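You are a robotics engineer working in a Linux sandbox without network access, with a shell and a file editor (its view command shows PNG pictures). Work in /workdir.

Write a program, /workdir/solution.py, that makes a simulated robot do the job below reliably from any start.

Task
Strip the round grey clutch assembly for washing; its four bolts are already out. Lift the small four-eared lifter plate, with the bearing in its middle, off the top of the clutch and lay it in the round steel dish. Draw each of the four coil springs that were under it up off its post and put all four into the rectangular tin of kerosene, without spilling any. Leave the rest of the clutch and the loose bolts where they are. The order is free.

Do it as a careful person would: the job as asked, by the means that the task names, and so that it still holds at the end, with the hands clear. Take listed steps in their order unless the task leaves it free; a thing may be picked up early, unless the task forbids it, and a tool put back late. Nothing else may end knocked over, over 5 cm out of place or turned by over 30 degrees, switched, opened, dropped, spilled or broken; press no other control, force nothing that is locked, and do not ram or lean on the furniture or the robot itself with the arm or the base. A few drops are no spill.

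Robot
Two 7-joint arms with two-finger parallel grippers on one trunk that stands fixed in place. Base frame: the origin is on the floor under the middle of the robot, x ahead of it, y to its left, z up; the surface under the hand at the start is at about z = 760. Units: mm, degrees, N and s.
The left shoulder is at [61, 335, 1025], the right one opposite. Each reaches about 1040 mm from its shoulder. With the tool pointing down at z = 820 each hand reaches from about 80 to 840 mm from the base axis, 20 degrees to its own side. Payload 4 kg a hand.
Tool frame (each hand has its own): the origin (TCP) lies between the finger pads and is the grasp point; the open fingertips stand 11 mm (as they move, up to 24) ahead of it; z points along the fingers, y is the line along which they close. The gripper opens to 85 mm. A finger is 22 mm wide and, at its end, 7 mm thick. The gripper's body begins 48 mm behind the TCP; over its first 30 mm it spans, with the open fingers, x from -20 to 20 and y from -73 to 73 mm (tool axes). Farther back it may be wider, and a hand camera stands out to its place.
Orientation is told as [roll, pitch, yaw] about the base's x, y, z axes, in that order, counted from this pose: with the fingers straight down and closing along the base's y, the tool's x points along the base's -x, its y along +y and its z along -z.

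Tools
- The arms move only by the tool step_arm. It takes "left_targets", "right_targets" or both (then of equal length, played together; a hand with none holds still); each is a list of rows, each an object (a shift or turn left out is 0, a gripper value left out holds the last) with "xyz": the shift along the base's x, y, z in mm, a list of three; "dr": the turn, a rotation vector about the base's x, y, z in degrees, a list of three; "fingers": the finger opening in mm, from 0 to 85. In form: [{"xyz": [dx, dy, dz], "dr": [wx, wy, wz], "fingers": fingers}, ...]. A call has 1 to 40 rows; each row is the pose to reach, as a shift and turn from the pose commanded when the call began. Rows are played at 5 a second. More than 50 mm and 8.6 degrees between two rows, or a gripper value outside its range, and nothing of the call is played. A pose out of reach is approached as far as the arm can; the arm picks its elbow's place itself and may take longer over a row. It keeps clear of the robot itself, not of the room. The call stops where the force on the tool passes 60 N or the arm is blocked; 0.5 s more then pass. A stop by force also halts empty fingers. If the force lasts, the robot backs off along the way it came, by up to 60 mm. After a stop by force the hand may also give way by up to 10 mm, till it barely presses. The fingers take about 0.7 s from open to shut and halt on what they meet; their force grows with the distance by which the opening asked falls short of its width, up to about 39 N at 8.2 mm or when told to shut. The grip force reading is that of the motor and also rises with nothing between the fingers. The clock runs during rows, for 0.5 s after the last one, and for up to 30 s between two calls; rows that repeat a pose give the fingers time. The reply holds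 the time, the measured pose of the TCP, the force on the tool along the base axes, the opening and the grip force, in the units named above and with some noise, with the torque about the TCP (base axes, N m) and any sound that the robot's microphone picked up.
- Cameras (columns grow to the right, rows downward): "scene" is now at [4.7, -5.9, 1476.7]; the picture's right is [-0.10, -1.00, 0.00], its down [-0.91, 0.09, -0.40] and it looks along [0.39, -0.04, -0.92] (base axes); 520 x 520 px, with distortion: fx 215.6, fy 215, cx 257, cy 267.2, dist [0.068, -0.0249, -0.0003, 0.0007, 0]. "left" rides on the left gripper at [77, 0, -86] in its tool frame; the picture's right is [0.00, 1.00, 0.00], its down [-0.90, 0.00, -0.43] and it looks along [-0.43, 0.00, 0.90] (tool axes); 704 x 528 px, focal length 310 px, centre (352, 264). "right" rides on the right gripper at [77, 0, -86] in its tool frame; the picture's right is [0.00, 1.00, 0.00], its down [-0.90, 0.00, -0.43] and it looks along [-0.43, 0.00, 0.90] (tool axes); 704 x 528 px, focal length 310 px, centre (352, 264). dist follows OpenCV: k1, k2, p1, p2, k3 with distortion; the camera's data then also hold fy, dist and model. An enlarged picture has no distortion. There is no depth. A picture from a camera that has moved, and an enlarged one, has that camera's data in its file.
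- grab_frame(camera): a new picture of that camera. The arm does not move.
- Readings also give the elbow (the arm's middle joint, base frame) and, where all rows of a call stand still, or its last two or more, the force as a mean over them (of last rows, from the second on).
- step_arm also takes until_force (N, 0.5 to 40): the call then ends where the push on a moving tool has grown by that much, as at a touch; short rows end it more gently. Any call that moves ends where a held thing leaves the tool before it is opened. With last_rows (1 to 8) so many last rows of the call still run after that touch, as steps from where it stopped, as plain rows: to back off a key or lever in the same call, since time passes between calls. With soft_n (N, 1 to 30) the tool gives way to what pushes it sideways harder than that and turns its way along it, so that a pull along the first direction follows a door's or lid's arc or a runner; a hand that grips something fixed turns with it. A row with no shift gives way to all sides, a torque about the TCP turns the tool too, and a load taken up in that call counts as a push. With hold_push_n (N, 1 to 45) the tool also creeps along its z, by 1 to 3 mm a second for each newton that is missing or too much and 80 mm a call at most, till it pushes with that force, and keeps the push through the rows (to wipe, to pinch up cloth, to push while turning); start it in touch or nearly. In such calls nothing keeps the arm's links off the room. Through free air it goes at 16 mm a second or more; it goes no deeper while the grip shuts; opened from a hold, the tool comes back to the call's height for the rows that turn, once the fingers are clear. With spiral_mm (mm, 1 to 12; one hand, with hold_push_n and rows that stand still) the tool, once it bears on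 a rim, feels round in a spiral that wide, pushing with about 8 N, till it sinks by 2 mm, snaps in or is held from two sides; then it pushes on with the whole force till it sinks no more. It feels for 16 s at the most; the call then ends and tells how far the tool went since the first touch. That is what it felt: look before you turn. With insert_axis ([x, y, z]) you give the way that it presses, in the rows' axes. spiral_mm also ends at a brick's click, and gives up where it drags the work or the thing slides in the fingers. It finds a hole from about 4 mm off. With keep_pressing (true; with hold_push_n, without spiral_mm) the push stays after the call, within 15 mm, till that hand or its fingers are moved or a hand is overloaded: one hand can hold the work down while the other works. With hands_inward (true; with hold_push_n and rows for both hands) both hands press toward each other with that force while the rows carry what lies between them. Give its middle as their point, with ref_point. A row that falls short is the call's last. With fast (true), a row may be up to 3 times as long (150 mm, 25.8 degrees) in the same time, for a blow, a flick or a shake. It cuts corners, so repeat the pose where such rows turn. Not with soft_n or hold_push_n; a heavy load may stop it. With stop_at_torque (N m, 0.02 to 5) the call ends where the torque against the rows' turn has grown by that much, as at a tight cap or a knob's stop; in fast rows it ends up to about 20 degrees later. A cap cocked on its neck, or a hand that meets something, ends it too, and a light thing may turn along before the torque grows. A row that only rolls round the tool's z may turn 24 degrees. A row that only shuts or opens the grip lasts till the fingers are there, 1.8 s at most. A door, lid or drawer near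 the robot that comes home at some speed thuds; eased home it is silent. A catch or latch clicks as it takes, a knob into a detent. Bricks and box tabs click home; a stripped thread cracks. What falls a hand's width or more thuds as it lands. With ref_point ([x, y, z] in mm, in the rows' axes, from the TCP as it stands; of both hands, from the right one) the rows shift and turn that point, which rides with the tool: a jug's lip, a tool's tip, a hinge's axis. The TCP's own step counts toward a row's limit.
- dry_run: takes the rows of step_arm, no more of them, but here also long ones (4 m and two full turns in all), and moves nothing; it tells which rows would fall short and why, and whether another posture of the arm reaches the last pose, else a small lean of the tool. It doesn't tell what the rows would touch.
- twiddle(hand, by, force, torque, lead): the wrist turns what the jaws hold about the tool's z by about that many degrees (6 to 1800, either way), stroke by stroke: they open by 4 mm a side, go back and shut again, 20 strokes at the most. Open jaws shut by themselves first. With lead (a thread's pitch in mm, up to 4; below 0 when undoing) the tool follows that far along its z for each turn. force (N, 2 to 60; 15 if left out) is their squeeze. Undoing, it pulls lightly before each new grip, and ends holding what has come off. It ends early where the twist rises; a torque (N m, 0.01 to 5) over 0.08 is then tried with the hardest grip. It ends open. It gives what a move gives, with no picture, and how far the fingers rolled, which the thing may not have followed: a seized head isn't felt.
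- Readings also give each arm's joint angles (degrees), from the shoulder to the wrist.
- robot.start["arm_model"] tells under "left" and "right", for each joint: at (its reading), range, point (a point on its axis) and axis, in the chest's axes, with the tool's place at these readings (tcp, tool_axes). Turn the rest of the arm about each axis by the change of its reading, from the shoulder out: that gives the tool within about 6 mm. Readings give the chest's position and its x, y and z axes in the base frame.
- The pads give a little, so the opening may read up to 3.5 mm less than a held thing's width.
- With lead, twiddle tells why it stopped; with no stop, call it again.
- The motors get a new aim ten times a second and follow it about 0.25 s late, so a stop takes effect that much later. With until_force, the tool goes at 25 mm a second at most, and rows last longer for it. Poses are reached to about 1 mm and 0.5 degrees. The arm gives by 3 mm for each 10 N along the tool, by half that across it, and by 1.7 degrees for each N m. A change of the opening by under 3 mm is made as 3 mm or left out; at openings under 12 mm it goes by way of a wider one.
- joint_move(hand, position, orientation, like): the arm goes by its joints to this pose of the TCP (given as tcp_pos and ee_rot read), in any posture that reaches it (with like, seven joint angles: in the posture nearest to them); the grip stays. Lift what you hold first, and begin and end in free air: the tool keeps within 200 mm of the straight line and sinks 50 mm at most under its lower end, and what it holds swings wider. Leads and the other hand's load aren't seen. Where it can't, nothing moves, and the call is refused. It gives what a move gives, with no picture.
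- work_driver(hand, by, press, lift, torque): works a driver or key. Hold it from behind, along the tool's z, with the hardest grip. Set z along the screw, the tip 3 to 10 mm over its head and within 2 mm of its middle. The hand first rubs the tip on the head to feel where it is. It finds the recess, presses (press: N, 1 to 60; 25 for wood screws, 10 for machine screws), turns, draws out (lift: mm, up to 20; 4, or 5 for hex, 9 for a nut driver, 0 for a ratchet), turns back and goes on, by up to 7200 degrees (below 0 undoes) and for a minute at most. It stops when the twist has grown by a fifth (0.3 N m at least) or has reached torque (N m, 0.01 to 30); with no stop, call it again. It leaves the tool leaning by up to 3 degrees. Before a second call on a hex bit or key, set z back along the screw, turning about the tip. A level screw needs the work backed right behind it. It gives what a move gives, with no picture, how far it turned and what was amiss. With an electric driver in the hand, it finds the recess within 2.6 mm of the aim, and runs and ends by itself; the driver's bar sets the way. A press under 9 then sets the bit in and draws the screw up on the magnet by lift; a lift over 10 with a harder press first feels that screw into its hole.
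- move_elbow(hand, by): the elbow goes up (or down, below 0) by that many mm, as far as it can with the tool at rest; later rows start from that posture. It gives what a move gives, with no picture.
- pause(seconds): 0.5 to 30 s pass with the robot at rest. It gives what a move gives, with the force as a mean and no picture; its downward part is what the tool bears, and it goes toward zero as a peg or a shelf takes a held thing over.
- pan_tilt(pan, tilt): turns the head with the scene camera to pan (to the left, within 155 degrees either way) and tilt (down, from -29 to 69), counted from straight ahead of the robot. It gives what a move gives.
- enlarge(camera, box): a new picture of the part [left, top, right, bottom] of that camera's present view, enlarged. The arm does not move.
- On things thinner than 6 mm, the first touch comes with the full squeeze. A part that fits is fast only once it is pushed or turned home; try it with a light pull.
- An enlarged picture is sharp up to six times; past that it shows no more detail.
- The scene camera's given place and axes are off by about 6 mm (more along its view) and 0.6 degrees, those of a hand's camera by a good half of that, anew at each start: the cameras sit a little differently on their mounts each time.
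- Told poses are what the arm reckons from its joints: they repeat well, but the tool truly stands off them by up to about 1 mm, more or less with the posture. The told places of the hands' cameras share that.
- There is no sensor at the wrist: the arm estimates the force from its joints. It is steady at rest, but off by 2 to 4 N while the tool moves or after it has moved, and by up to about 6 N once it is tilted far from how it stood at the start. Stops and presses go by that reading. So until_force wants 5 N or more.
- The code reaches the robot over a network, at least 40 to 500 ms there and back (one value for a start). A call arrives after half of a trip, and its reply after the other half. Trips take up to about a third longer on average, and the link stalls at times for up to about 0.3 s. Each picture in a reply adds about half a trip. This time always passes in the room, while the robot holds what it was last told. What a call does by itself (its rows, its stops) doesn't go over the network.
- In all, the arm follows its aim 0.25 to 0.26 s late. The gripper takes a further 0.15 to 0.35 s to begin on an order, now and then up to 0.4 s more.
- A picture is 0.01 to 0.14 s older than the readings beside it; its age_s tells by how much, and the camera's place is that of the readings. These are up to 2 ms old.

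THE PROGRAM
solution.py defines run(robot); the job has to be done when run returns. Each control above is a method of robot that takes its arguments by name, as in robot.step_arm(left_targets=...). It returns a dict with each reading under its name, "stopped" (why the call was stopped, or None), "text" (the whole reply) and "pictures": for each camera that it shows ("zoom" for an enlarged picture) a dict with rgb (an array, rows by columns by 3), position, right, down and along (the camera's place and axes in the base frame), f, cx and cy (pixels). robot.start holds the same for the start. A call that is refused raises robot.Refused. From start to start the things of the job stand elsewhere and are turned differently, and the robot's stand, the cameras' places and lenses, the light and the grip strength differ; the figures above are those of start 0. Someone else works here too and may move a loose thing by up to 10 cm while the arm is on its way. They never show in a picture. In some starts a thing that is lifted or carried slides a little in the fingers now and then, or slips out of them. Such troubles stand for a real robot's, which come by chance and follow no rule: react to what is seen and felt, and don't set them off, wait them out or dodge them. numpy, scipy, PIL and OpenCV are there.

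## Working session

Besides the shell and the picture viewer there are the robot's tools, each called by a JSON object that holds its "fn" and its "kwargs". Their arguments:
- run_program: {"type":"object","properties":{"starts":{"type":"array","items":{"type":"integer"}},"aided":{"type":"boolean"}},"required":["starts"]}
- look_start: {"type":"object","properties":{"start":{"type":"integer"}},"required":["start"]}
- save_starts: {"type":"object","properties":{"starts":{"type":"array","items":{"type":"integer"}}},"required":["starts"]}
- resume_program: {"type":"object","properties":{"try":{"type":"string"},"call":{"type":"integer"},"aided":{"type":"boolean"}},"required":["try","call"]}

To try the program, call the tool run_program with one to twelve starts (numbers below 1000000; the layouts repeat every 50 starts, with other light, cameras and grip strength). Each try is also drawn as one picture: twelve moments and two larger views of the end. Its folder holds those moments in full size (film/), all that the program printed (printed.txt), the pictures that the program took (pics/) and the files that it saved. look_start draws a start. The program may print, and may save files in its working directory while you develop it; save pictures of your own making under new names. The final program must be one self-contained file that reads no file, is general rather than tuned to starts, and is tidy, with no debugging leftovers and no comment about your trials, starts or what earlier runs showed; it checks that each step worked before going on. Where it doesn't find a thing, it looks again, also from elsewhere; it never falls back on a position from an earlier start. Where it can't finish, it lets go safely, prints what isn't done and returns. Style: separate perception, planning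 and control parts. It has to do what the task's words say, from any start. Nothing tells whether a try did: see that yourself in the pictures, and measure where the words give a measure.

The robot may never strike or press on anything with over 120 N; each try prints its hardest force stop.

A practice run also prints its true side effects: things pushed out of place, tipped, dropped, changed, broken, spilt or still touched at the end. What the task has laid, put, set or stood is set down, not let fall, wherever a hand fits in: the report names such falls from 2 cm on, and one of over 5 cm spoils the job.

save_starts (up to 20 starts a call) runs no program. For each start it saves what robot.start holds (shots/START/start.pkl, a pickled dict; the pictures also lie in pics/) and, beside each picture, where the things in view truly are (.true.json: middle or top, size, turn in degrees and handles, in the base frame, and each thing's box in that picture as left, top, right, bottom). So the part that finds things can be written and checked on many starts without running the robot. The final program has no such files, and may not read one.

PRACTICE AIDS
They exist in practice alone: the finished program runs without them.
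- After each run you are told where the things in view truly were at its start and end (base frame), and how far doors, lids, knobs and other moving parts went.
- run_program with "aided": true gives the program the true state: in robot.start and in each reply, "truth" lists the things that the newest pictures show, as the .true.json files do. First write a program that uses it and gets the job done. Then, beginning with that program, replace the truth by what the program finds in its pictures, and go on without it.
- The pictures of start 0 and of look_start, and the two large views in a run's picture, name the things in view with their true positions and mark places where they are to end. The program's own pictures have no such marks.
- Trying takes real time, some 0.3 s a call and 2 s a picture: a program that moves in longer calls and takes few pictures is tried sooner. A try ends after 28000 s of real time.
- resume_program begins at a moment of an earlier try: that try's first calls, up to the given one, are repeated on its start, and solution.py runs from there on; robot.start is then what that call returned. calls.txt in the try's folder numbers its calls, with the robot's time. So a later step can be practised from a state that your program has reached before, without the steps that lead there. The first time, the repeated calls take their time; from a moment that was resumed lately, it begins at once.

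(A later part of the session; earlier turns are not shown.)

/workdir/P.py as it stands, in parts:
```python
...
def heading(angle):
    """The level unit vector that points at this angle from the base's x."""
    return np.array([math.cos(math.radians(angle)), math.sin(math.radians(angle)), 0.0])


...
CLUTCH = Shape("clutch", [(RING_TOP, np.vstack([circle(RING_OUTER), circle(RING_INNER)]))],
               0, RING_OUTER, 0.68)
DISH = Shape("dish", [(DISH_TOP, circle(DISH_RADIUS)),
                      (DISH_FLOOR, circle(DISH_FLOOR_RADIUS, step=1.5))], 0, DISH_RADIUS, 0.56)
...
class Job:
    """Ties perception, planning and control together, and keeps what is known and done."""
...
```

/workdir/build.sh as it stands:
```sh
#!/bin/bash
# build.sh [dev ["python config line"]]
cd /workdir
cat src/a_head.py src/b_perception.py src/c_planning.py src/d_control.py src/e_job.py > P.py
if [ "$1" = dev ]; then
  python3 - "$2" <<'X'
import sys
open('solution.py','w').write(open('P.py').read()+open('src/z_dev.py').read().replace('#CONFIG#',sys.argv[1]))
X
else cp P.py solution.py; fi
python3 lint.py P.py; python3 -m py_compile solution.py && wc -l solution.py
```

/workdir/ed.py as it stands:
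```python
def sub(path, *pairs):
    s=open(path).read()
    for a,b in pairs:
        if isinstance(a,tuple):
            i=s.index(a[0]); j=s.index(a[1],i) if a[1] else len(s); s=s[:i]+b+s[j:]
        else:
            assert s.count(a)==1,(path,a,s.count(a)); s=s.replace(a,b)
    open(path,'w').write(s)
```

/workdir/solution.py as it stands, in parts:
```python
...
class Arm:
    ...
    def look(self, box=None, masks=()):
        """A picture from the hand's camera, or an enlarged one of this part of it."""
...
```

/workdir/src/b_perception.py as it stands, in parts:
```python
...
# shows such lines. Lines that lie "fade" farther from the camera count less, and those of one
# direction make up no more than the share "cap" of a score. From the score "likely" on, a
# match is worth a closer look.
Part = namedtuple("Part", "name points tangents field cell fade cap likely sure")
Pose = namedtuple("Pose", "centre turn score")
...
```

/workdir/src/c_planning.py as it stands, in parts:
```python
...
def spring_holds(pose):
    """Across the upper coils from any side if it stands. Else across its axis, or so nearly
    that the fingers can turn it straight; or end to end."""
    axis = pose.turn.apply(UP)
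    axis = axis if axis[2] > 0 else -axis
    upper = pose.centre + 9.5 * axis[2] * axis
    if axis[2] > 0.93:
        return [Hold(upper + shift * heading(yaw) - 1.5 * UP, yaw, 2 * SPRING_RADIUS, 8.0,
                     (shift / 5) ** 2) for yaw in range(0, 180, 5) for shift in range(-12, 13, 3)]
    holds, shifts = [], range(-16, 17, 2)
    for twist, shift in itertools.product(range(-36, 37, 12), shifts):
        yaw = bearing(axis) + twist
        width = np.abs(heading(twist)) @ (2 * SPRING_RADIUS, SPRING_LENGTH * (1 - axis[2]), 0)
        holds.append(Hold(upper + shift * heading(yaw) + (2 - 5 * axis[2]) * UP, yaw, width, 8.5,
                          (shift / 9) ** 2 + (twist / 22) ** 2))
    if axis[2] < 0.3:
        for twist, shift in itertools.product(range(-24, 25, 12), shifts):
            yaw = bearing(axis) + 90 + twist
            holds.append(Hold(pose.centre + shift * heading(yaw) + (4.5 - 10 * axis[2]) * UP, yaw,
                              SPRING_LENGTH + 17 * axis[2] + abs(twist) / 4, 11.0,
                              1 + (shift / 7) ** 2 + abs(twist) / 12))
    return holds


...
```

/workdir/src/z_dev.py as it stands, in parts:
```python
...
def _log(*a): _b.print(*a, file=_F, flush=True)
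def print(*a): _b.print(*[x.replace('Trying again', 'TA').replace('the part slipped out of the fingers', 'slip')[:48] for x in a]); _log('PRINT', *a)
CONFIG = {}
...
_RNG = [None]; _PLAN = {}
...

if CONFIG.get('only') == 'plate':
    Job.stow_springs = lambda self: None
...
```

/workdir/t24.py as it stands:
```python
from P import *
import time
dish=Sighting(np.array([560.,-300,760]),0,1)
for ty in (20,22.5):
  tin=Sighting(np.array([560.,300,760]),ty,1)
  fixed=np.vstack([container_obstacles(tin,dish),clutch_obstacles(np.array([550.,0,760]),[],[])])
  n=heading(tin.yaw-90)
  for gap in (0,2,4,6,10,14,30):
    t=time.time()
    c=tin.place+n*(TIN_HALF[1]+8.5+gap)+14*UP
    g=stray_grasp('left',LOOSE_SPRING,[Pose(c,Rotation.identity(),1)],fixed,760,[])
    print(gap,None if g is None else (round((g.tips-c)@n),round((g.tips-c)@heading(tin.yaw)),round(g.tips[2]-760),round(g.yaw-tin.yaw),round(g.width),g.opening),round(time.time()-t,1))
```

View /workdir/m.png

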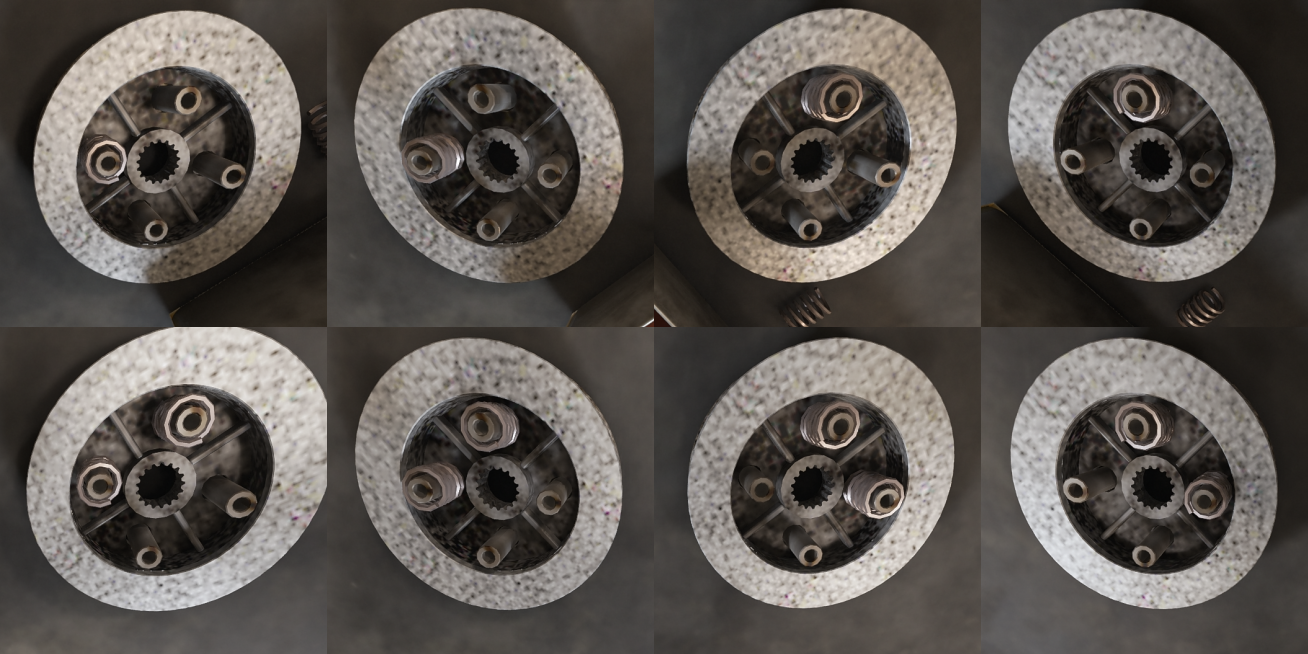

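```bash
cd /workdir; python3 - <<'X'
from ed import sub
sub('src/c_planning.py',("""                     (shift / 5) ** 2) for yaw in range(0, 180, 5) for shift in range(-12, 13, 3)]""",
"""                     abs(shift) / 8 + (shift / 7) ** 4)
                for yaw in range(0, 180, 5) for shift in np.arange(-12, 13, 1.5)]"""))
sub('src/z_dev.py',("if CONFIG.get('only') == 'plate':","""if CONFIG.get('moved'):
    def _corrupt(job, shape, p):
        rng = _RNG[0]
        if rng.random() < p:
            s = job.sightings[shape.name]; d = rng.uniform(15, 100); a = rng.uniform(0, 360)
            job.sightings[shape.name] = s._replace(place=s.place + d * heading(a), yaw=s.yaw + rng.uniform(-15, 15))
            _b.print('mv', shape.name, round(d), end='; '); _log('MOVED', shape.name, d, a)
    _dl0, _mc0 = Job.deliver, Job.measure_clutch
    def deliver(self, arm, container, next_spot):
        _corrupt(self, container, .9 if container is DISH else .5); return _dl0(self, arm, container, next_spot)
    def measure_clutch(self, arm, yaw):
        _corrupt(self, CLUTCH, .4); return _mc0(self, arm, yaw)
    Job.deliver, Job.measure_clutch = deliver, measure_clutch
if CONFIG.get('only') == 'plate':"""))
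X
./build.sh dev "CONFIG.update(moved=True)"; python3 t24.py
```

```text
1534 solution.py
0 (12, 0, 14, 90, 17, 22.0) 0.2
2 (11, 0, 14, 90, 17, 22.0) 0.2
4 (11, 0, 14, 90, 17, 28.0) 0.2
6 (7, 0, 14, 90, 17, 25.0) 0.2
10 (5, 0, 14, 90, 17, 28.0) 0.2
14 (3, 0, 14, 90, 17, 32.0) 0.2
30 (0, 0, 14, 80, 17, 32.0) 0.2
0 None 0.2
2 (12, -1, 16, 88, 17, 22.0) 0.2
4 (10, 0, 14, 88, 17, 22.0) 0.2
6 (9, 0, 16, 88, 17, 25.0) 0.2
10 (6, 0, 14, 88, 17, 25.0) 0.2
14 (4, 0, 14, 88, 17, 28.0) 0.2
30 (0, 0, 14, 78, 17, 32.0) 0.2
```

{"fn": "run_program", "kwargs": {"starts": [213,214,215,216,260,262], "aided": true}}

```text
start 213: the program ran to its end; ended at 227 s after 111 calls; force stops 0; side effects: none; picture: runs/022_start213/film.png
truly, at the start (base frame, mm): clutch lifter plate middle [600.0, 49.0, 804.0], turned -90.0 degrees; parts dish top [777.0, -326.0, 774.0], turned -98.0 degrees; worn clutch spring middle [618.0, 31.0, 785.0], turned -90.0 degrees; kerosene wash tin middle [545.0, 243.0, 797.0], turned -151.0 degrees; worn clutch spring middle [618.0, 68.0, 785.0], turned -90.0 degrees; worn clutch spring middle [582.0, 68.0, 785.0], turned -90.0 degrees; worn clutch spring middle [582.0, 31.0, 785.0], turned -90.0 degrees; lifter bearing ring middle [600.0, 50.0, 804.0], turned to 0.0 degrees (shut 0.0, open 360.0); ribbed clutch hub middle [600.0, 50.0, 778.0], turned -90.0 degrees; clutch pressure plate middle [600.0, 50.0, 780.0], turned -90.0 degrees
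truly, at the end (base frame, mm): clutch lifter plate middle [776.0, -327.0, 778.0], turned -90.0 degrees; parts dish top [777.0, -326.0, 774.0], turned -98.0 degrees; kerosene wash tin middle [545.0, 243.0, 797.0], turned -151.0 degrees
truly, parts that move: lifter bearing ring turns from 0 (shut) to 360 (open) degrees: 0 at the start, 0 to 0 on the way, -0 at the end; left carton flap turns from 0 (shut) to 200 (open) degrees: 183.1 at the start, 183.1 to 183.1 on the way, 183.1 at the end; main bearing ring turns from 0 (shut) to 360 (open) degrees: 0 at the start, 0 to 0 on the way, 0 at the end; connecting rod turns from 0 (shut) to 360 (open) degrees: 0 at the start, 0 to 0 on the way, 0 at the end
mv clutch 65; mv tin 62; mv clutch 57; mv tin 91; mv clutch 24; mv tin 75; Done: the lifter plate lies in the dish and the 
clock 226.5 calls 111

start 214: the program ran to its end; ended at 212 s after 112 calls; force stops 0; side effects: none; picture: runs/022_start214/film.png
truly, at the start (base frame, mm): clutch lifter plate middle [600.0, -1.0, 804.0], turned -90.0 degrees; parts dish top [745.0, -370.0, 774.0], turned -158.0 degrees; worn clutch spring middle [618.0, -19.0, 785.0], turned -90.0 degrees; kerosene wash tin middle [639.0, 209.0, 797.0], turned -53.0 degrees; worn clutch spring middle [618.0, 18.0, 785.0], turned -90.0 degrees; worn clutch spring middle [582.0, 18.0, 785.0], turned -90.0 degrees; worn clutch spring middle [582.0, -19.0, 785.0], turned -90.0 degrees; lifter bearing ring middle [600.0, 0.0, 804.0], turned to 0.0 degrees (shut 0.0, open 360.0); ribbed clutch hub middle [600.0, 0.0, 778.0], turned -90.0 degrees; clutch pressure plate middle [600.0, 0.0, 780.0], turned -90.0 degrees
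truly, at the end (base frame, mm): clutch lifter plate middle [746.0, -372.0, 778.0], turned -91.0 degrees; parts dish top [745.0, -370.0, 774.0], turned -158.0 degrees; kerosene wash tin middle [639.0, 209.0, 797.0], turned -53.0 degrees
truly, parts that move: lifter bearing ring turns from 0 (shut) to 360 (open) degrees: 0 at the start, 0 to 0 on the way, 0 at the end; left carton flap turns from 0 (shut) to 200 (open) degrees: 183.1 at the start, 183.1 to 183.1 on the way, 183.1 at the end; main bearing ring turns from 0 (shut) to 360 (open) degrees: 0 at the start, 0 to 0 on the way, 0 at the end; connecting rod turns from 0 (shut) to 360 (open) degrees: 0 at the start, 0 to 0 on the way, 0 at the end
mv clutch 54; mv dish 94; mv clutch 64; mv tin 66; mv tin 28; Done: the lifter plate lies in the dish and the 
clock 212.2 calls 112

start 215: the program ran to its end; ended at 192 s after 108 calls; force stops 0; side effects: none; picture: runs/022_start215/film.png
truly, at the start (base frame, mm): clutch lifter plate middle [650.0, -51.0, 804.0], turned -90.0 degrees; parts dish top [753.0, -372.0, 774.0], turned 49.0 degrees; worn clutch spring middle [668.0, -68.0, 785.0], turned -90.0 degrees; kerosene wash tin middle [477.0, 239.0, 797.0], turned -85.0 degrees; worn clutch spring middle [668.0, -32.0, 785.0], turned -90.0 degrees; worn clutch spring middle [632.0, -32.0, 785.0], turned -90.0 degrees; worn clutch spring middle [632.0, -68.0, 785.0], turned -90.0 degrees; lifter bearing ring middle [650.0, -50.0, 804.0], turned to 0.0 degrees (shut 0.0, open 360.0)
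truly, at the end (base frame, mm): clutch lifter plate middle [754.0, -377.0, 778.0], turned -91.0 degrees; parts dish top [753.0, -372.0, 774.0], turned 49.0 degrees; kerosene wash tin middle [477.0, 239.0, 797.0], turned -85.0 degrees
truly, parts that move: lifter bearing ring turns from 0 (shut) to 360 (open) degrees: 0 at the start, 0 to 0 on the way, 0 at the end; main bearing ring turns from 0 (shut) to 360 (open) degrees: 0 at the start, 0 to 0 on the way, 0 at the end; connecting rod turns from 0 (shut) to 360 (open) degrees: 0 at the start, 0 to 0 on the way, 0 at the end
mv dish 46; mv clutch 27; mv clutch 36; mv tin 39; Done: the lifter plate lies in the dish and the 
clock 191.5 calls 108

start 216: the program ran to its end; ended at 205 s after 111 calls; force stops 0; side effects: none; picture: runs/022_start216/film.png
truly, at the start (base frame, mm): clutch lifter plate middle [600.0, 49.0, 804.0], turned -90.0 degrees; parts dish top [682.0, -378.0, 774.0], turned 100.0 degrees; worn clutch spring middle [618.0, 32.0, 785.0], turned -90.0 degrees; kerosene wash tin middle [535.0, 323.0, 797.0], turned -75.0 degrees; worn clutch spring middle [618.0, 68.0, 785.0], turned -90.0 degrees; worn clutch spring middle [582.0, 68.0, 785.0], turned -90.0 degrees; worn clutch spring middle [582.0, 32.0, 785.0], turned -90.0 degrees; lifter bearing ring middle [600.0, 50.0, 804.0], turned to 0.0 degrees (shut 0.0, open 360.0); ribbed clutch hub middle [600.0, 50.0, 778.0], turned -90.0 degrees; clutch pressure plate middle [600.0, 50.0, 780.0], turned -90.0 degrees; clutch bolt middle [740.0, -69.0, 771.0], turned -90.0 degrees
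truly, at the end (base frame, mm): clutch lifter plate middle [685.0, -381.0, 778.0], turned -91.0 degrees; parts dish top [682.0, -378.0, 774.0], turned 100.0 degrees; kerosene wash tin middle [535.0, 323.0, 797.0], turned -75.0 degrees; lifter bearing ring middle [685.0, -380.0, 778.0], turned to -0.0 degrees (shut 0.0, open 360.0); steel parts dish middle [682.0, -378.0, 781.0], turned 100.0 degrees
truly, parts that move: lifter bearing ring turns from 0 (shut) to 360 (open) degrees: 0 at the start, 0 to 0 on the way, -0 at the end; left carton flap turns from 0 (shut) to 200 (open) degrees: 183.1 at the start, 183.1 to 183.1 on the way, 183.1 at the end; main bearing ring turns from 0 (shut) to 360 (open) degrees: 0 at the start, 0 to 0 on the way, 0 at the end; connecting rod turns from 0 (shut) to 360 (open) degrees: 0 at the start, 0 to 0 on the way, 0 at the end; lower bearing ring turns from 0 (shut) to 360 (open) degrees: 0 at the start, 0 to 0 on the way, 0 at the end
mv clutch 93; mv dish 23; mv clutch 57; mv clutch 38; mv tin 27; mv clutch 75; Done: the lifter plate lies in the dish and the 
clock 204.8 calls 111

start 260: the program ran to its end; ended at 204 s after 105 calls; force stops 0; side effects: none; picture: runs/022_start260/film.png
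truly, at the start (base frame, mm): clutch lifter plate middle [650.0, 49.0, 804.0], turned -90.0 degrees; kerosene wash tin middle [643.0, 398.0, 797.0], turned -85.0 degrees; worn clutch spring middle [668.0, 68.0, 785.0], turned -90.0 degrees; worn clutch spring middle [632.0, 68.0, 785.0], turned -90.0 degrees; worn clutch spring middle [632.0, 32.0, 785.0], turned -90.0 degrees; lifter bearing ring middle [650.0, 50.0, 804.0], turned to 0.0 degrees (shut 0.0, open 360.0)
truly, at the end (base frame, mm): clutch lifter plate middle [730.0, -416.0, 778.0], turned -90.0 degrees; parts dish top [730.0, -415.0, 774.0], turned 166.0 degrees; kerosene wash tin middle [643.0, 398.0, 797.0], turned -85.0 degrees; lifter bearing ring middle [730.0, -415.0, 778.0], turned to -0.0 degrees (shut 0.0, open 360.0); steel parts dish middle [730.0, -415.0, 781.0], turned 166.0 degrees
truly, parts that move: lifter bearing ring turns from 0 (shut) to 360 (open) degrees: 0 at the start, 0 to 0 on the way, -0 at the end; left carton flap turns from 0 (shut) to 200 (open) degrees: 183.1 at the start, 183.1 to 183.1 on the way, 183.1 at the end; front carton flap turns from 0 (shut) to 200 (open) degrees: 176.1 at the start, 176.1 to 176.1 on the way, 176.1 at the end; main bearing ring turns from 0 (shut) to 360 (open) degrees: 0 at the start, 0 to 0 on the way, 0 at the end; connecting rod turns from 0 (shut) to 360 (open) degrees: 0 at the start, 0 to 0 on the way, 0 at the end; lower bearing ring turns from 0 (shut) to 360 (open) degrees: 0 at the start, 0 to 0 on the way, 0 at the end
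mv dish 60; mv tin 39; mv clutch 50; Done: the lifter plate lies in the dish and the 
clock 204.2 calls 105

start 262: the program ran to its end; ended at 222 s after 111 calls; force stops 0; side effects: none; picture: runs/022_start262/film.png
truly, at the start (base frame, mm): clutch lifter plate middle [650.0, -51.0, 804.0], turned -90.0 degrees; parts dish top [657.0, -490.0, 774.0], turned -142.0 degrees; worn clutch spring middle [668.0, -68.0, 785.0], turned -90.0 degrees; kerosene wash tin middle [625.0, 303.0, 797.0], turned -97.0 degrees; worn clutch spring middle [632.0, -32.0, 785.0], turned -90.0 degrees; worn clutch spring middle [632.0, -68.0, 785.0], turned -90.0 degrees; lifter bearing ring middle [650.0, -50.0, 804.0], turned to 0.0 degrees (shut 0.0, open 360.0); ribbed clutch hub middle [650.0, -50.0, 778.0], turned -90.0 degrees; clutch pressure plate middle [650.0, -50.0, 780.0], turned -90.0 degrees
truly, at the end (base frame, mm): clutch lifter plate middle [655.0, -492.0, 778.0], turned -91.0 degrees; parts dish top [657.0, -490.0, 774.0], turned -142.0 degrees; kerosene wash tin middle [625.0, 303.0, 797.0], turned -97.0 degrees; lifter bearing ring middle [655.0, -491.0, 778.0], turned to -0.0 degrees (shut 0.0, open 360.0); steel parts dish middle [657.0, -490.0, 781.0], turned -142.0 degrees
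truly, parts that move: lifter bearing ring turns from 0 (shut) to 360 (open) degrees: 0 at the start, 0 to 0 on the way, -0 at the end; main bearing ring turns from 0 (shut) to 360 (open) degrees: 0 at the start, 0 to 0 on the way, 0 at the end; connecting rod turns from 0 (shut) to 360 (open) degrees: 0 at the start, 0 to 0 on the way, 0 at the end
mv clutch 77; mv dish 47; mv tin 38; mv tin 18; mv tin 62; mv clutch 82; Done: the lifter plate lies in the dish and the 
clock 221.5 calls 111
```

```bash
cd /workdir; python3 - <<'X'
from ed import sub
sub('src/b_perception.py',("""# direction make up no more than the share "cap" of a score. From the score "likely" on, a
# match is worth a closer look.
""","""# direction make up no more than the share "cap" of a score. From the score "likely" on, a
# first match is worth a closer look; from "sure" on, one in close views counts as the part.
"""))
X
cp -r src src_bak3; ./build.sh; grep -n -i -E "start[s ]|trial|debug|run [0-9]|earlier|open\(|pickle|truth" solution.py; tail -30 solution.py; md5sum solution.py
```

```text
1415 solution.py
268:    start = np.r_[place, mount]
591:        points = [start + share * (point - start) for share in shares]
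813:    """The height of the tallest thing that a load passes over from start to goal."""
    def work(self):
        self.survey()
        self.stow_plate()
        self.stow_springs()

    def withdraw(self):
        for arm in self.arms.values():
            try:
                self.put_back(arm)
                self.rest(arm)
            except (Mishap, self.robot.Refused) as mishap:
                print(f"The {arm.side} hand isn't clear: {mishap}.")

    def report(self):
        if not self.plate_done:
            print("Not done: the lifter plate isn't in the dish.")
        if self.springs_done < SPRING_COUNT:
            print(f"Not done: {self.springs_done} of {SPRING_COUNT} springs are in the tin.")
        if self.plate_done and self.springs_done >= SPRING_COUNT:
            print("Done: the lifter plate lies in the dish and the springs are in the tin.")


def run(robot):
    job = Job(robot)
    try:
        job.work()
    except (Mishap, robot.Refused) as mishap:
        print(f"Stopping: {mishap}.")
    job.withdraw()
    job.report()
62313433eec104f1f4b27cc82e0eea88  solution.py
```

{"fn": "run_program", "kwargs": {"starts": [20,21,22,23,24,25,26,27,28,29]}}

```text
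start 20: the program ran to its end; ended at 188 s after 95 calls; force stops 0; side effects: none; picture: runs/023_start20/film.png
truly, at the start (base frame, mm): clutch lifter plate middle [600.0, -51.0, 804.0], turned -90.0 degrees; parts dish top [640.0, -457.0, 774.0], turned 55.0 degrees; worn clutch spring middle [618.0, -69.0, 785.0], turned -90.0 degrees; kerosene wash tin middle [549.0, 187.0, 797.0], turned -116.0 degrees; worn clutch spring middle [618.0, -32.0, 785.0], turned -90.0 degrees; worn clutch spring middle [582.0, -32.0, 785.0], turned -90.0 degrees; worn clutch spring middle [582.0, -69.0, 785.0], turned -90.0 degrees; steel parts dish middle [640.0, -457.0, 781.0], turned 55.0 degrees; lifter bearing ring middle [600.0, -50.0, 804.0], turned to 0.0 degrees (shut 0.0, open 360.0); ribbed clutch hub middle [600.0, -50.0, 778.0], turned -90.0 degrees; clutch pressure plate middle [600.0, -50.0, 780.0], turned -90.0 degrees; clutch bolt middle [740.0, -169.0, 771.0], turned -90.0 degrees; clutch bolt middle [778.0, -214.0, 765.0], turned -5.0 degrees
truly, at the end (base frame, mm): clutch lifter plate middle [638.0, -459.0, 778.0], turned -91.0 degrees; parts dish top [640.0, -457.0, 774.0], turned 55.0 degrees; kerosene wash tin middle [549.0, 187.0, 797.0], turned -116.0 degrees; lifter bearing ring middle [638.0, -458.0, 778.0], turned to 0.0 degrees (shut 0.0, open 360.0); steel parts dish middle [640.0, -457.0, 781.0], turned 55.0 degrees
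truly, parts that move: lifter bearing ring turns from 0 (shut) to 360 (open) degrees: 0 at the start, 0 to 0 on the way, 0 at the end; main bearing ring turns from 0 (shut) to 360 (open) degrees: 0 at the start, 0 to 0 on the way, 0 at the end; connecting rod turns from 0 (shut) to 360 (open) degrees: 0 at the start, 0 to 0 on the way, 0 at the end; lower bearing ring turns from 0 (shut) to 360 (open) degrees: 0 at the start, 0 to 0 on the way, 0 at the end
Done: the lifter plate lies in the dish and the springs are in the tin.

start 21: the program ran to its end; ended at 175 s after 95 calls; force stops 0; side effects: none; picture: runs/023_start21/film.png
truly, at the start (base frame, mm): clutch lifter plate middle [550.0, -1.0, 804.0], turned -90.0 degrees; parts dish top [618.0, -391.0, 774.0], turned 56.0 degrees; worn clutch spring middle [568.0, -19.0, 785.0], turned -90.0 degrees; kerosene wash tin middle [638.0, 211.0, 797.0], turned 61.0 degrees; worn clutch spring middle [568.0, 18.0, 785.0], turned -90.0 degrees; worn clutch spring middle [532.0, 18.0, 785.0], turned -90.0 degrees; worn clutch spring middle [532.0, -18.0, 785.0], turned -90.0 degrees; lifter bearing ring middle [550.0, 0.0, 804.0], turned to 0.0 degrees (shut 0.0, open 360.0); ribbed clutch hub middle [550.0, 0.0, 778.0], turned -90.0 degrees; clutch pressure plate middle [550.0, 0.0, 780.0], turned -90.0 degrees
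truly, at the end (base frame, mm): clutch lifter plate middle [618.0, -393.0, 778.0], turned -90.0 degrees; parts dish top [618.0, -391.0, 774.0], turned 56.0 degrees; kerosene wash tin middle [638.0, 211.0, 797.0], turned 61.0 degrees; lifter bearing ring middle [618.0, -392.0, 778.0], turned to 0.0 degrees (shut 0.0, open 360.0); steel parts dish middle [618.0, -391.0, 781.0], turned 56.0 degrees
truly, parts that move: lifter bearing ring turns from 0 (shut) to 360 (open) degrees: 0 at the start, 0 to 0 on the way, 0 at the end; main bearing ring turns from 0 (shut) to 360 (open) degrees: 0 at the start, 0 to 0 on the way, 0 at the end; connecting rod turns from 0 (shut) to 360 (open) degrees: 0 at the start, 0 to 0 on the way, 0 at the end
Done: the lifter plate lies in the dish and the springs are in the tin.

start 22: the program ran to its end; ended at 169 s after 95 calls; force stops 0; side effects: none; picture: runs/023_start22/film.png
truly, at the start (base frame, mm): clutch lifter plate middle [550.0, -51.0, 804.0], turned -90.0 degrees; parts dish top [525.0, -373.0, 774.0], turned 84.0 degrees; worn clutch spring middle [568.0, -69.0, 785.0], turned -90.0 degrees; kerosene wash tin middle [633.0, 152.0, 797.0], turned -119.0 degrees; worn clutch spring middle [568.0, -32.0, 785.0], turned -90.0 degrees; worn clutch spring middle [532.0, -32.0, 785.0], turned -90.0 degrees; worn clutch spring middle [532.0, -68.0, 785.0], turned -90.0 degrees; steel parts dish middle [525.0, -373.0, 781.0], turned 84.0 degrees; lifter bearing ring middle [550.0, -50.0, 804.0], turned to 0.0 degrees (shut 0.0, open 360.0); ribbed clutch hub middle [550.0, -50.0, 778.0], turned -90.0 degrees; clutch pressure plate middle [550.0, -50.0, 780.0], turned -90.0 degrees;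 clutch bolt middle [690.0, -169.0, 771.0], turned -90.0 degrees
truly, at the end (base frame, mm): clutch lifter plate middle [525.0, -374.0, 778.0], turned -91.0 degrees; parts dish top [525.0, -373.0, 774.0], turned 84.0 degrees; kerosene wash tin middle [633.0, 152.0, 797.0], turned -119.0 degrees; lifter bearing ring middle [525.0, -373.0, 778.0], turned to -0.0 degrees (shut 0.0, open 360.0); steel parts dish middle [525.0, -373.0, 781.0], turned 84.0 degrees
truly, parts that move: lifter bearing ring turns from 0 (shut) to 360 (open) degrees: 0 at the start, 0 to 0 on the way, -0 at the end; main bearing ring turns from 0 (shut) to 360 (open) degrees: 0 at the start, 0 to 0 on the way, 0 at the end; connecting rod turns from 0 (shut) to 360 (open) degrees: 0 at the start, 0 to 0 on the way, 0 at the end
Done: the lifter plate lies in the dish and the springs are in the tin.

start 23: the program ran to its end; ended at 183 s after 95 calls; force stops 0; side effects: none; picture: runs/023_start23/film.png
truly, at the start (base frame, mm): clutch lifter plate middle [550.0, -1.0, 804.0], turned -90.0 degrees; parts dish top [397.0, -176.0, 774.0], turned 51.0 degrees; worn clutch spring middle [568.0, -19.0, 785.0], turned -90.0 degrees; kerosene wash tin middle [435.0, 161.0, 797.0], turned 176.0 degrees; worn clutch spring middle [568.0, 18.0, 785.0], turned -90.0 degrees; worn clutch spring middle [532.0, 18.0, 785.0], turned -90.0 degrees; worn clutch spring middle [532.0, -18.0, 785.0], turned -90.0 degrees; lifter bearing ring middle [550.0, 0.0, 804.0], turned to 0.0 degrees (shut 0.0, open 360.0); steel parts dish middle [397.0, -176.0, 781.0], turned 51.0 degrees; ribbed clutch hub middle [550.0, 0.0, 778.0], turned -90.0 degrees; clutch pressure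 plate middle [550.0, 0.0, 780.0], turned -90.0 degrees
truly, at the end (base frame, mm): clutch lifter plate middle [396.0, -176.0, 778.0], turned -90.0 degrees; parts dish top [397.0, -176.0, 774.0], turned 51.0 degrees; kerosene wash tin middle [435.0, 161.0, 797.0], turned 176.0 degrees; lifter bearing ring middle [396.0, -176.0, 778.0], turned to -0.0 degrees (shut 0.0, open 360.0); steel parts dish middle [397.0, -176.0, 781.0], turned 51.0 degrees
truly, parts that move: lifter bearing ring turns from 0 (shut) to 360 (open) degrees: 0 at the start, 0 to 0 on the way, -0 at the end; main bearing ring turns from 0 (shut) to 360 (open) degrees: 0 at the start, 0 to 0 on the way, 0 at the end; connecting rod turns from 0 (shut) to 360 (open) degrees: 0 at the start, 0 to 0 on the way, 0 at the end
Done: the lifter plate lies in the dish and the springs are in the tin.

start 24: the program ran to its end; ended at 184 s after 95 calls; force stops 0; side effects: none; picture: runs/023_start24/film.png
truly, at the start (base frame, mm): clutch lifter plate middle [550.0, 49.0, 804.0], turned -90.0 degrees; parts dish top [727.0, -275.0, 774.0], turned -158.0 degrees; worn clutch spring middle [568.0, 31.0, 785.0], turned -90.0 degrees; kerosene wash tin middle [426.0, 327.0, 797.0], turned 111.0 degrees; worn clutch spring middle [568.0, 68.0, 785.0], turned -90.0 degrees; worn clutch spring middle [532.0, 68.0, 785.0], turned -90.0 degrees; worn clutch spring middle [532.0, 32.0, 785.0], turned -90.0 degrees; lifter bearing ring middle [550.0, 50.0, 804.0], turned to 0.0 degrees (shut 0.0, open 360.0); ribbed clutch hub middle [550.0, 50.0, 778.0], turned -90.0 degrees; clutch pressure plate middle [550.0, 50.0, 780.0], turned -90.0 degrees; clutch bolt middle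 [690.0, -69.0, 771.0], turned -90.0 degrees
truly, at the end (base frame, mm): clutch lifter plate middle [726.0, -277.0, 778.0], turned -91.0 degrees; parts dish top [727.0, -275.0, 774.0], turned -158.0 degrees; kerosene wash tin middle [426.0, 327.0, 797.0], turned 111.0 degrees
truly, parts that move: lifter bearing ring turns from 0 (shut) to 360 (open) degrees: 0 at the start, 0 to 0 on the way, 0 at the end; left carton flap turns from 0 (shut) to 200 (open) degrees: 183.1 at the start, 183.1 to 183.1 on the way, 183.1 at the end; main bearing ring turns from 0 (shut) to 360 (open) degrees: 0 at the start, 0 to 0 on the way, 0 at the end; connecting rod turns from 0 (shut) to 360 (open) degrees: 0 at the start, 0 to 0 on the way, 0 at the end; lower bearing ring turns from 0 (shut) to 360 (open) degrees: 0 at the start, 0 to 0 on the way, 0 at the end
Done: the lifter plate lies in the dish and the springs are in the tin.

start 25: the program ran to its end; ended at 216 s after 105 calls; force stops 0; side effects: none; picture: runs/023_start25/film.png
truly, at the start (base frame, mm): clutch lifter plate middle [600.0, -51.0, 804.0], turned -90.0 degrees; parts dish top [488.0, -322.0, 774.0], turned -14.0 degrees; worn clutch spring middle [618.0, -69.0, 785.0], turned -90.0 degrees; kerosene wash tin middle [520.0, 155.0, 797.0], turned 75.0 degrees; worn clutch spring middle [618.0, -32.0, 785.0], turned -90.0 degrees; worn clutch spring middle [582.0, -32.0, 785.0], turned -90.0 degrees; worn clutch spring middle [582.0, -69.0, 785.0], turned -90.0 degrees; steel parts dish middle [488.0, -322.0, 781.0], turned -14.0 degrees; lifter bearing ring middle [600.0, -50.0, 804.0], turned to 0.0 degrees (shut 0.0, open 360.0); ribbed clutch hub middle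 [600.0, -50.0, 778.0], turned -90.0 degrees; clutch pressure plate middle [600.0, -50.0, 780.0], turned -90.0 degrees
truly, at the end (base frame, mm): clutch lifter plate middle [487.0, -323.0, 778.0], turned -90.0 degrees; parts dish top [488.0, -322.0, 774.0], turned -14.0 degrees; kerosene wash tin middle [520.0, 155.0, 797.0], turned 75.0 degrees; lifter bearing ring middle [487.0, -322.0, 778.0], turned to -0.0 degrees (shut 0.0, open 360.0); steel parts dish middle [488.0, -322.0, 781.0], turned -14.0 degrees
truly, parts that move: lifter bearing ring turns from 0 (shut) to 360 (open) degrees: 0 at the start, 0 to 0 on the way, -0 at the end; main bearing ring turns from 0 (shut) to 360 (open) degrees: 0 at the start, 0 to 0 on the way, 0 at the end; connecting rod turns from 0 (shut) to 360 (open) degrees: 0 at the start, 0 to 0 on the way, 0 at the end
Trying again: the part slipped out of the fingers.
Done: the lifter plate lies in the dish and the springs are in the tin.

start 26: the program ran to its end; ended at 180 s after 95 calls; force stops 0; side effects: none; picture: runs/023_start26/film.png
truly, at the start (base frame, mm): clutch lifter plate middle [600.0, -1.0, 804.0], turned -90.0 degrees; parts dish top [585.0, -304.0, 774.0], turned 104.0 degrees; worn clutch spring middle [618.0, -19.0, 785.0], turned -90.0 degrees; kerosene wash tin middle [671.0, 189.0, 797.0], turned -177.0 degrees; worn clutch spring middle [618.0, 18.0, 785.0], turned -90.0 degrees; worn clutch spring middle [582.0, 18.0, 785.0], turned -90.0 degrees; worn clutch spring middle [582.0, -19.0, 785.0], turned -90.0 degrees; steel parts dish middle [585.0, -304.0, 781.0], turned 104.0 degrees; lifter bearing ring middle [600.0, 0.0, 804.0], turned to 0.0 degrees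 (shut 0.0, open 360.0); ribbed clutch hub middle [600.0, 0.0, 778.0], turned -90.0 degrees; clutch bolt middle [740.0, -119.0, 771.0], turned -90.0 degrees; clutch pressure plate middle [600.0, 0.0, 780.0], turned -90.0 degrees; clutch bolt middle [778.0, -164.0, 765.0], turned -5.0 degrees
truly, at the end (base frame, mm): clutch lifter plate middle [585.0, -305.0, 778.0], turned -90.0 degrees; parts dish top [585.0, -304.0, 774.0], turned 104.0 degrees; kerosene wash tin middle [671.0, 189.0, 797.0], turned -177.0 degrees; lifter bearing ring middle [585.0, -304.0, 778.0], turned to -0.1 degrees (shut 0.0, open 360.0); steel parts dish middle [585.0, -304.0, 781.0], turned 104.0 degrees
truly, parts that move: lifter bearing ring turns from 0 (shut) to 360 (open) degrees: 0 at the start, -0.1 to 0 on the way, -0.1 at the end; main bearing ring turns from 0 (shut) to 360 (open) degrees: 0 at the start, 0 to 0 on the way, 0 at the end; connecting rod turns from 0 (shut) to 360 (open) degrees: 0 at the start, 0 to 0 on the way, 0 at the end
Done: the lifter plate lies in the dish and the springs are in the tin.

start 27: the program ran to its end; ended at 173 s after 95 calls; force stops 0; side effects: none; picture: runs/023_start27/film.png
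truly, at the start (base frame, mm): clutch lifter plate middle [550.0, -1.0, 804.0], turned -90.0 degrees; parts dish top [641.0, -417.0, 774.0], turned 101.0 degrees; worn clutch spring middle [568.0, -18.0, 785.0], turned -90.0 degrees; kerosene wash tin middle [423.0, 312.0, 797.0], turned 125.0 degrees; worn clutch spring middle [568.0, 18.0, 785.0], turned -90.0 degrees; worn clutch spring middle [532.0, 18.0, 785.0], turned -90.0 degrees; worn clutch spring middle [532.0, -18.0, 785.0], turned -90.0 degrees; lifter bearing ring middle [550.0, 0.0, 804.0], turned to 0.0 degrees (shut 0.0, open 360.0); ribbed clutch hub middle [550.0, 0.0, 778.0], turned -90.0 degrees; clutch pressure plate middle [550.0, 0.0, 780.0], turned -90.0 degrees; clutch bolt middle [690.0, -119.0, 771.0], turned -90.0 degrees
truly, at the end (base frame, mm): clutch lifter plate middle [638.0, -420.0, 778.0], turned -90.0 degrees; parts dish top [641.0, -417.0, 774.0], turned 101.0 degrees; kerosene wash tin middle [423.0, 312.0, 797.0], turned 125.0 degrees; lifter bearing ring middle [638.0, -419.0, 778.0], turned to 0.0 degrees (shut 0.0, open 360.0); steel parts dish middle [641.0, -417.0, 781.0], turned 101.0 degrees
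truly, parts that move: lifter bearing ring turns from 0 (shut) to 360 (open) degrees: 0 at the start, 0 to 0 on the way, 0 at the end; left carton flap turns from 0 (shut) to 200 (open) degrees: 183.1 at the start, 183.1 to 183.1 on the way, 183.1 at the end; main bearing ring turns from 0 (shut) to 360 (open) degrees: 0 at the start, 0 to 0 on the way, 0 at the end; connecting rod turns from 0 (shut) to 360 (open) degrees: 0 at the start, 0 to 0 on the way, 0 at the end
Done: the lifter plate lies in the dish and the springs are in the tin.

start 28: the program ran to its end; ended at 176 s after 95 calls; force stops 0; side effects: none; picture: runs/023_start28/film.png
truly, at the start (base frame, mm): clutch lifter plate middle [600.0, -51.0, 804.0], turned -90.0 degrees; parts dish top [525.0, -332.0, 774.0], turned -137.0 degrees; worn clutch spring middle [618.0, -69.0, 785.0], turned -90.0 degrees; kerosene wash tin middle [504.0, 156.0, 797.0], turned -113.0 degrees; worn clutch spring middle [618.0, -32.0, 785.0], turned -90.0 degrees; worn clutch spring middle [582.0, -32.0, 785.0], turned -90.0 degrees; worn clutch spring middle [582.0, -69.0, 785.0], turned -90.0 degrees; steel parts dish middle [525.0, -332.0, 781.0], turned -137.0 degrees; lifter bearing ring middle [600.0, -50.0, 804.0], turned to 0.0 degrees (shut 0.0, open 360.0); ribbed clutch hub middle [600.0, -50.0, 778.0], turned -90.0 degrees; clutch pressure plate middle [600.0, -50.0, 780.0], turned -90.0 degrees; clutch bolt middle [740.0, -169.0, 771.0], turned -90.0 degrees
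truly, at the end (base frame, mm): clutch lifter plate middle [525.0, -334.0, 778.0], turned -91.0 degrees; parts dish top [525.0, -332.0, 774.0], turned -137.0 degrees; kerosene wash tin middle [504.0, 156.0, 797.0], turned -113.0 degrees; lifter bearing ring middle [525.0, -333.0, 778.0], turned to -0.0 degrees (shut 0.0, open 360.0); steel parts dish middle [525.0, -332.0, 781.0], turned -137.0 degrees
truly, parts that move: lifter bearing ring turns from 0 (shut) to 360 (open) degrees: 0 at the start, 0 to 0 on the way, -0 at the end; main bearing ring turns from 0 (shut) to 360 (open) degrees: 0 at the start, 0 to 0 on the way, 0 at the end; connecting rod turns from 0 (shut) to 360 (open) degrees: 0 at the start, 0 to 0 on the way, 0 at the end
Done: the lifter plate lies in the dish and the springs are in the tin.

start 29: the program ran to its end; ended at 218 s after 129 calls; force stops 0; side effects: none; picture: runs/023_start29/film.png
truly, at the start (base frame, mm): clutch lifter plate middle [600.0, -1.0, 804.0], turned -90.0 degrees; parts dish top [697.0, -319.0, 774.0], turned -54.0 degrees; worn clutch spring middle [618.0, -19.0, 785.0], turned -90.0 degrees; kerosene wash tin middle [627.0, 227.0, 797.0], turned -25.0 degrees; worn clutch spring middle [618.0, 18.0, 785.0], turned -90.0 degrees; worn clutch spring middle [582.0, 18.0, 785.0], turned -90.0 degrees; worn clutch spring middle [582.0, -19.0, 785.0], turned -90.0 degrees; lifter bearing ring middle [600.0, 0.0, 804.0], turned to 0.0 degrees (shut 0.0, open 360.0); ribbed clutch hub middle [600.0, 0.0, 778.0], turned -90.0 degrees; clutch pressure plate middle [600.0, 0.0, 780.0], turned -90.0 degrees
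truly, at the end (base frame, mm): clutch lifter plate middle [710.0, -320.0, 778.0], turned -71.0 degrees; parts dish top [697.0, -319.0, 774.0], turned -54.0 degrees; kerosene wash tin middle [627.0, 227.0, 797.0], turned -25.0 degrees; steel parts dish middle [697.0, -319.0, 781.0], turned -54.0 degrees; lifter bearing ring middle [710.0, -319.0, 778.0], turned to -0.3 degrees (shut 0.0, open 360.0)
truly, parts that move: lifter bearing ring turns from 0 (shut) to 360 (open) degrees: 0 at the start, -0.4 to 0 on the way, -0.3 at the end; main bearing ring turns from 0 (shut) to 360 (open) degrees: 0 at the start, 0 to 0 on the way, 0 at the end; connecting rod turns from 0 (shut) to 360 (open) degrees: 0 at the start, 0 to 0 on the way, 0 at the end
Trying again: the part slipped out of the fingers.
Done: the lifter plate lies in the dish and the springs are in the tin.
```

```bash
cd /workdir; ls runs/023_start29 runs/023_start29/film; ls runs/023_start29/pics | tail -8; tail -5 runs/023_start29/calls.txt | cut -c1-200; python3 -c "
from PIL import Image
import glob
for f in sorted(glob.glob('runs/023_start29/film/*'))[-3:]+['runs/023_start29/film.png']: print(f,Image.open(f).size)"
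```

```text
runs/023_start29:
calls.txt
film
film.png
pics
printed.txt
solution.py

runs/023_start29/film:
00_0s.png
01_20s.png
02_33s.png
03_53s.png
04_68s.png
05_80s.png
06_98s.png
07_112s.png
08_135s.png
09_167s.png
10_188s.png
11_218s.png
132_left.json
132_left.png
140_left.json
140_left.png
149_left.json
149_left.png
156_left.json
156_left.png
125 210.8 s step_arm
126 212.4 s step_arm
127 214.2 s step_arm
128 214.2 s grab_frame
129 218.2 s step_arm
runs/023_start29/film/09_167s.png (640, 400)
runs/023_start29/film/10_188s.png (640, 400)
runs/023_start29/film/11_218s.png (640, 400)
runs/023_start29/film.png (1280, 1000)
```

View /workdir/runs/023_start29/film.png

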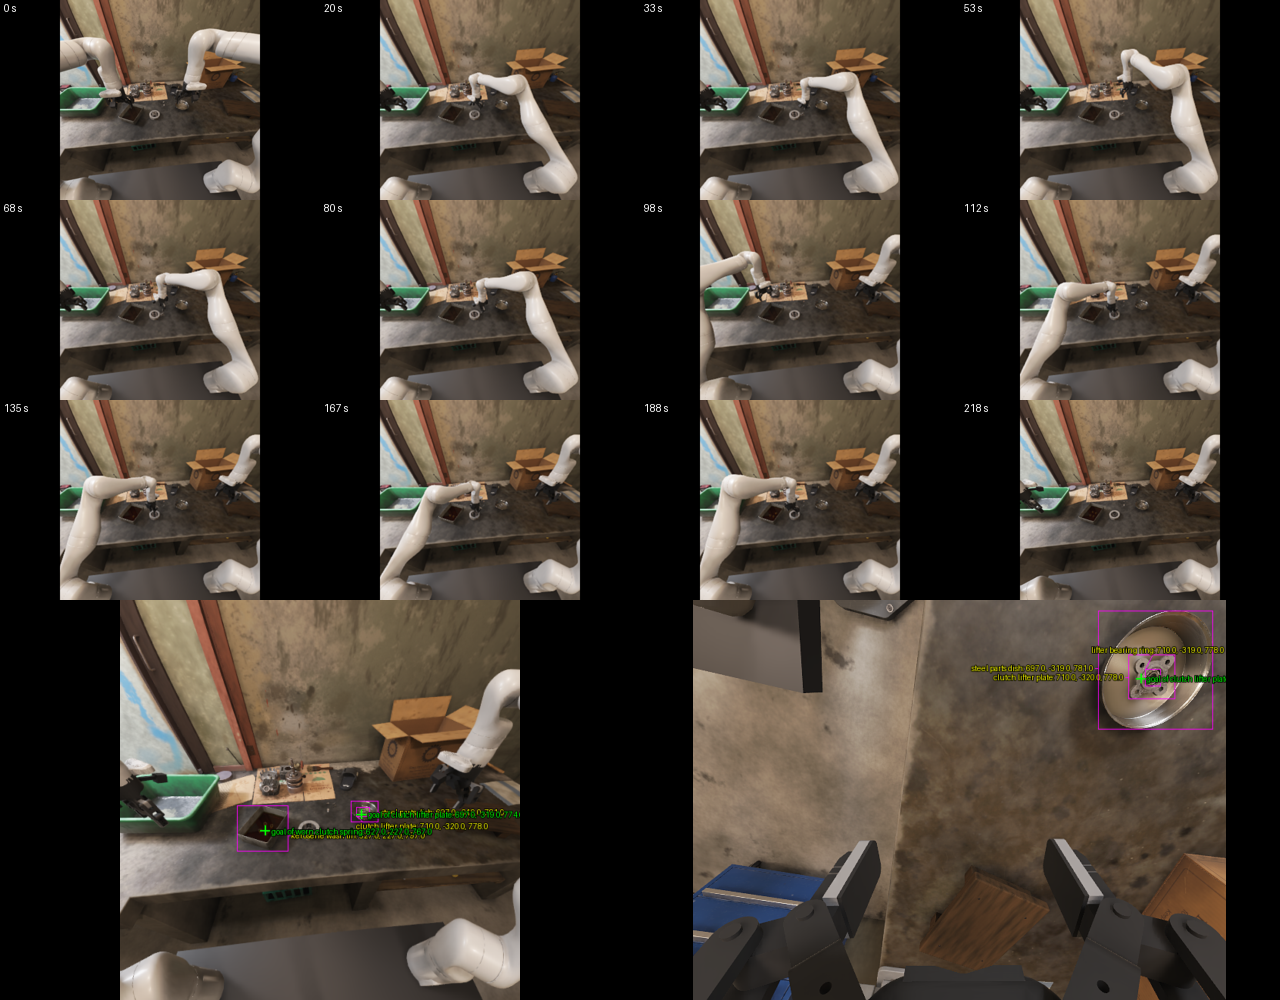

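```bash
cd /workdir; cat runs/023_start29/pics/156_left.json | head -c 600; echo; cat > endv.py <<'X'
import sys,glob,json,cv2,numpy as np
rows=[]
for d in sorted(glob.glob('runs/'+sys.argv[1]+'_start*'),key=lambda s:int(s.split('start')[1])):
    L=sorted(glob.glob(d+'/pics/*_left.png'))
    a=cv2.imread(L[-2]); b=cv2.imread(L[-1])
    a=(255*(a/255.)**.6).astype(np.uint8)
    a=cv2.resize(a[0:400,152:552],(250,250),interpolation=cv2.INTER_AREA); b=cv2.resize(b[80:300,242:462],(250,250))
    cv2.putText(a,d.split('start')[1],(4,20),0,.7,(0,255,255),2)
    rows.append(np.vstack([a,b]))
while len(rows)%5: rows.append(rows[0]*0)
cv2.imwrite('m.png',np.vstack([np.hstack(rows[i:i+5]) for i in range(0,len(rows),5)]))
X
python3 endv.py 023
```

```text
{"position": [631.6, -21.6, 961.4], "right": [-0.5219, -0.8531, 0.0009], "down": [-0.769, 0.4709, 0.4321], "along": [-0.369, 0.2248, -0.9019], "f": 310.3, "cx": 352.0, "cy": 264.0, "age_s": 0.099}
```

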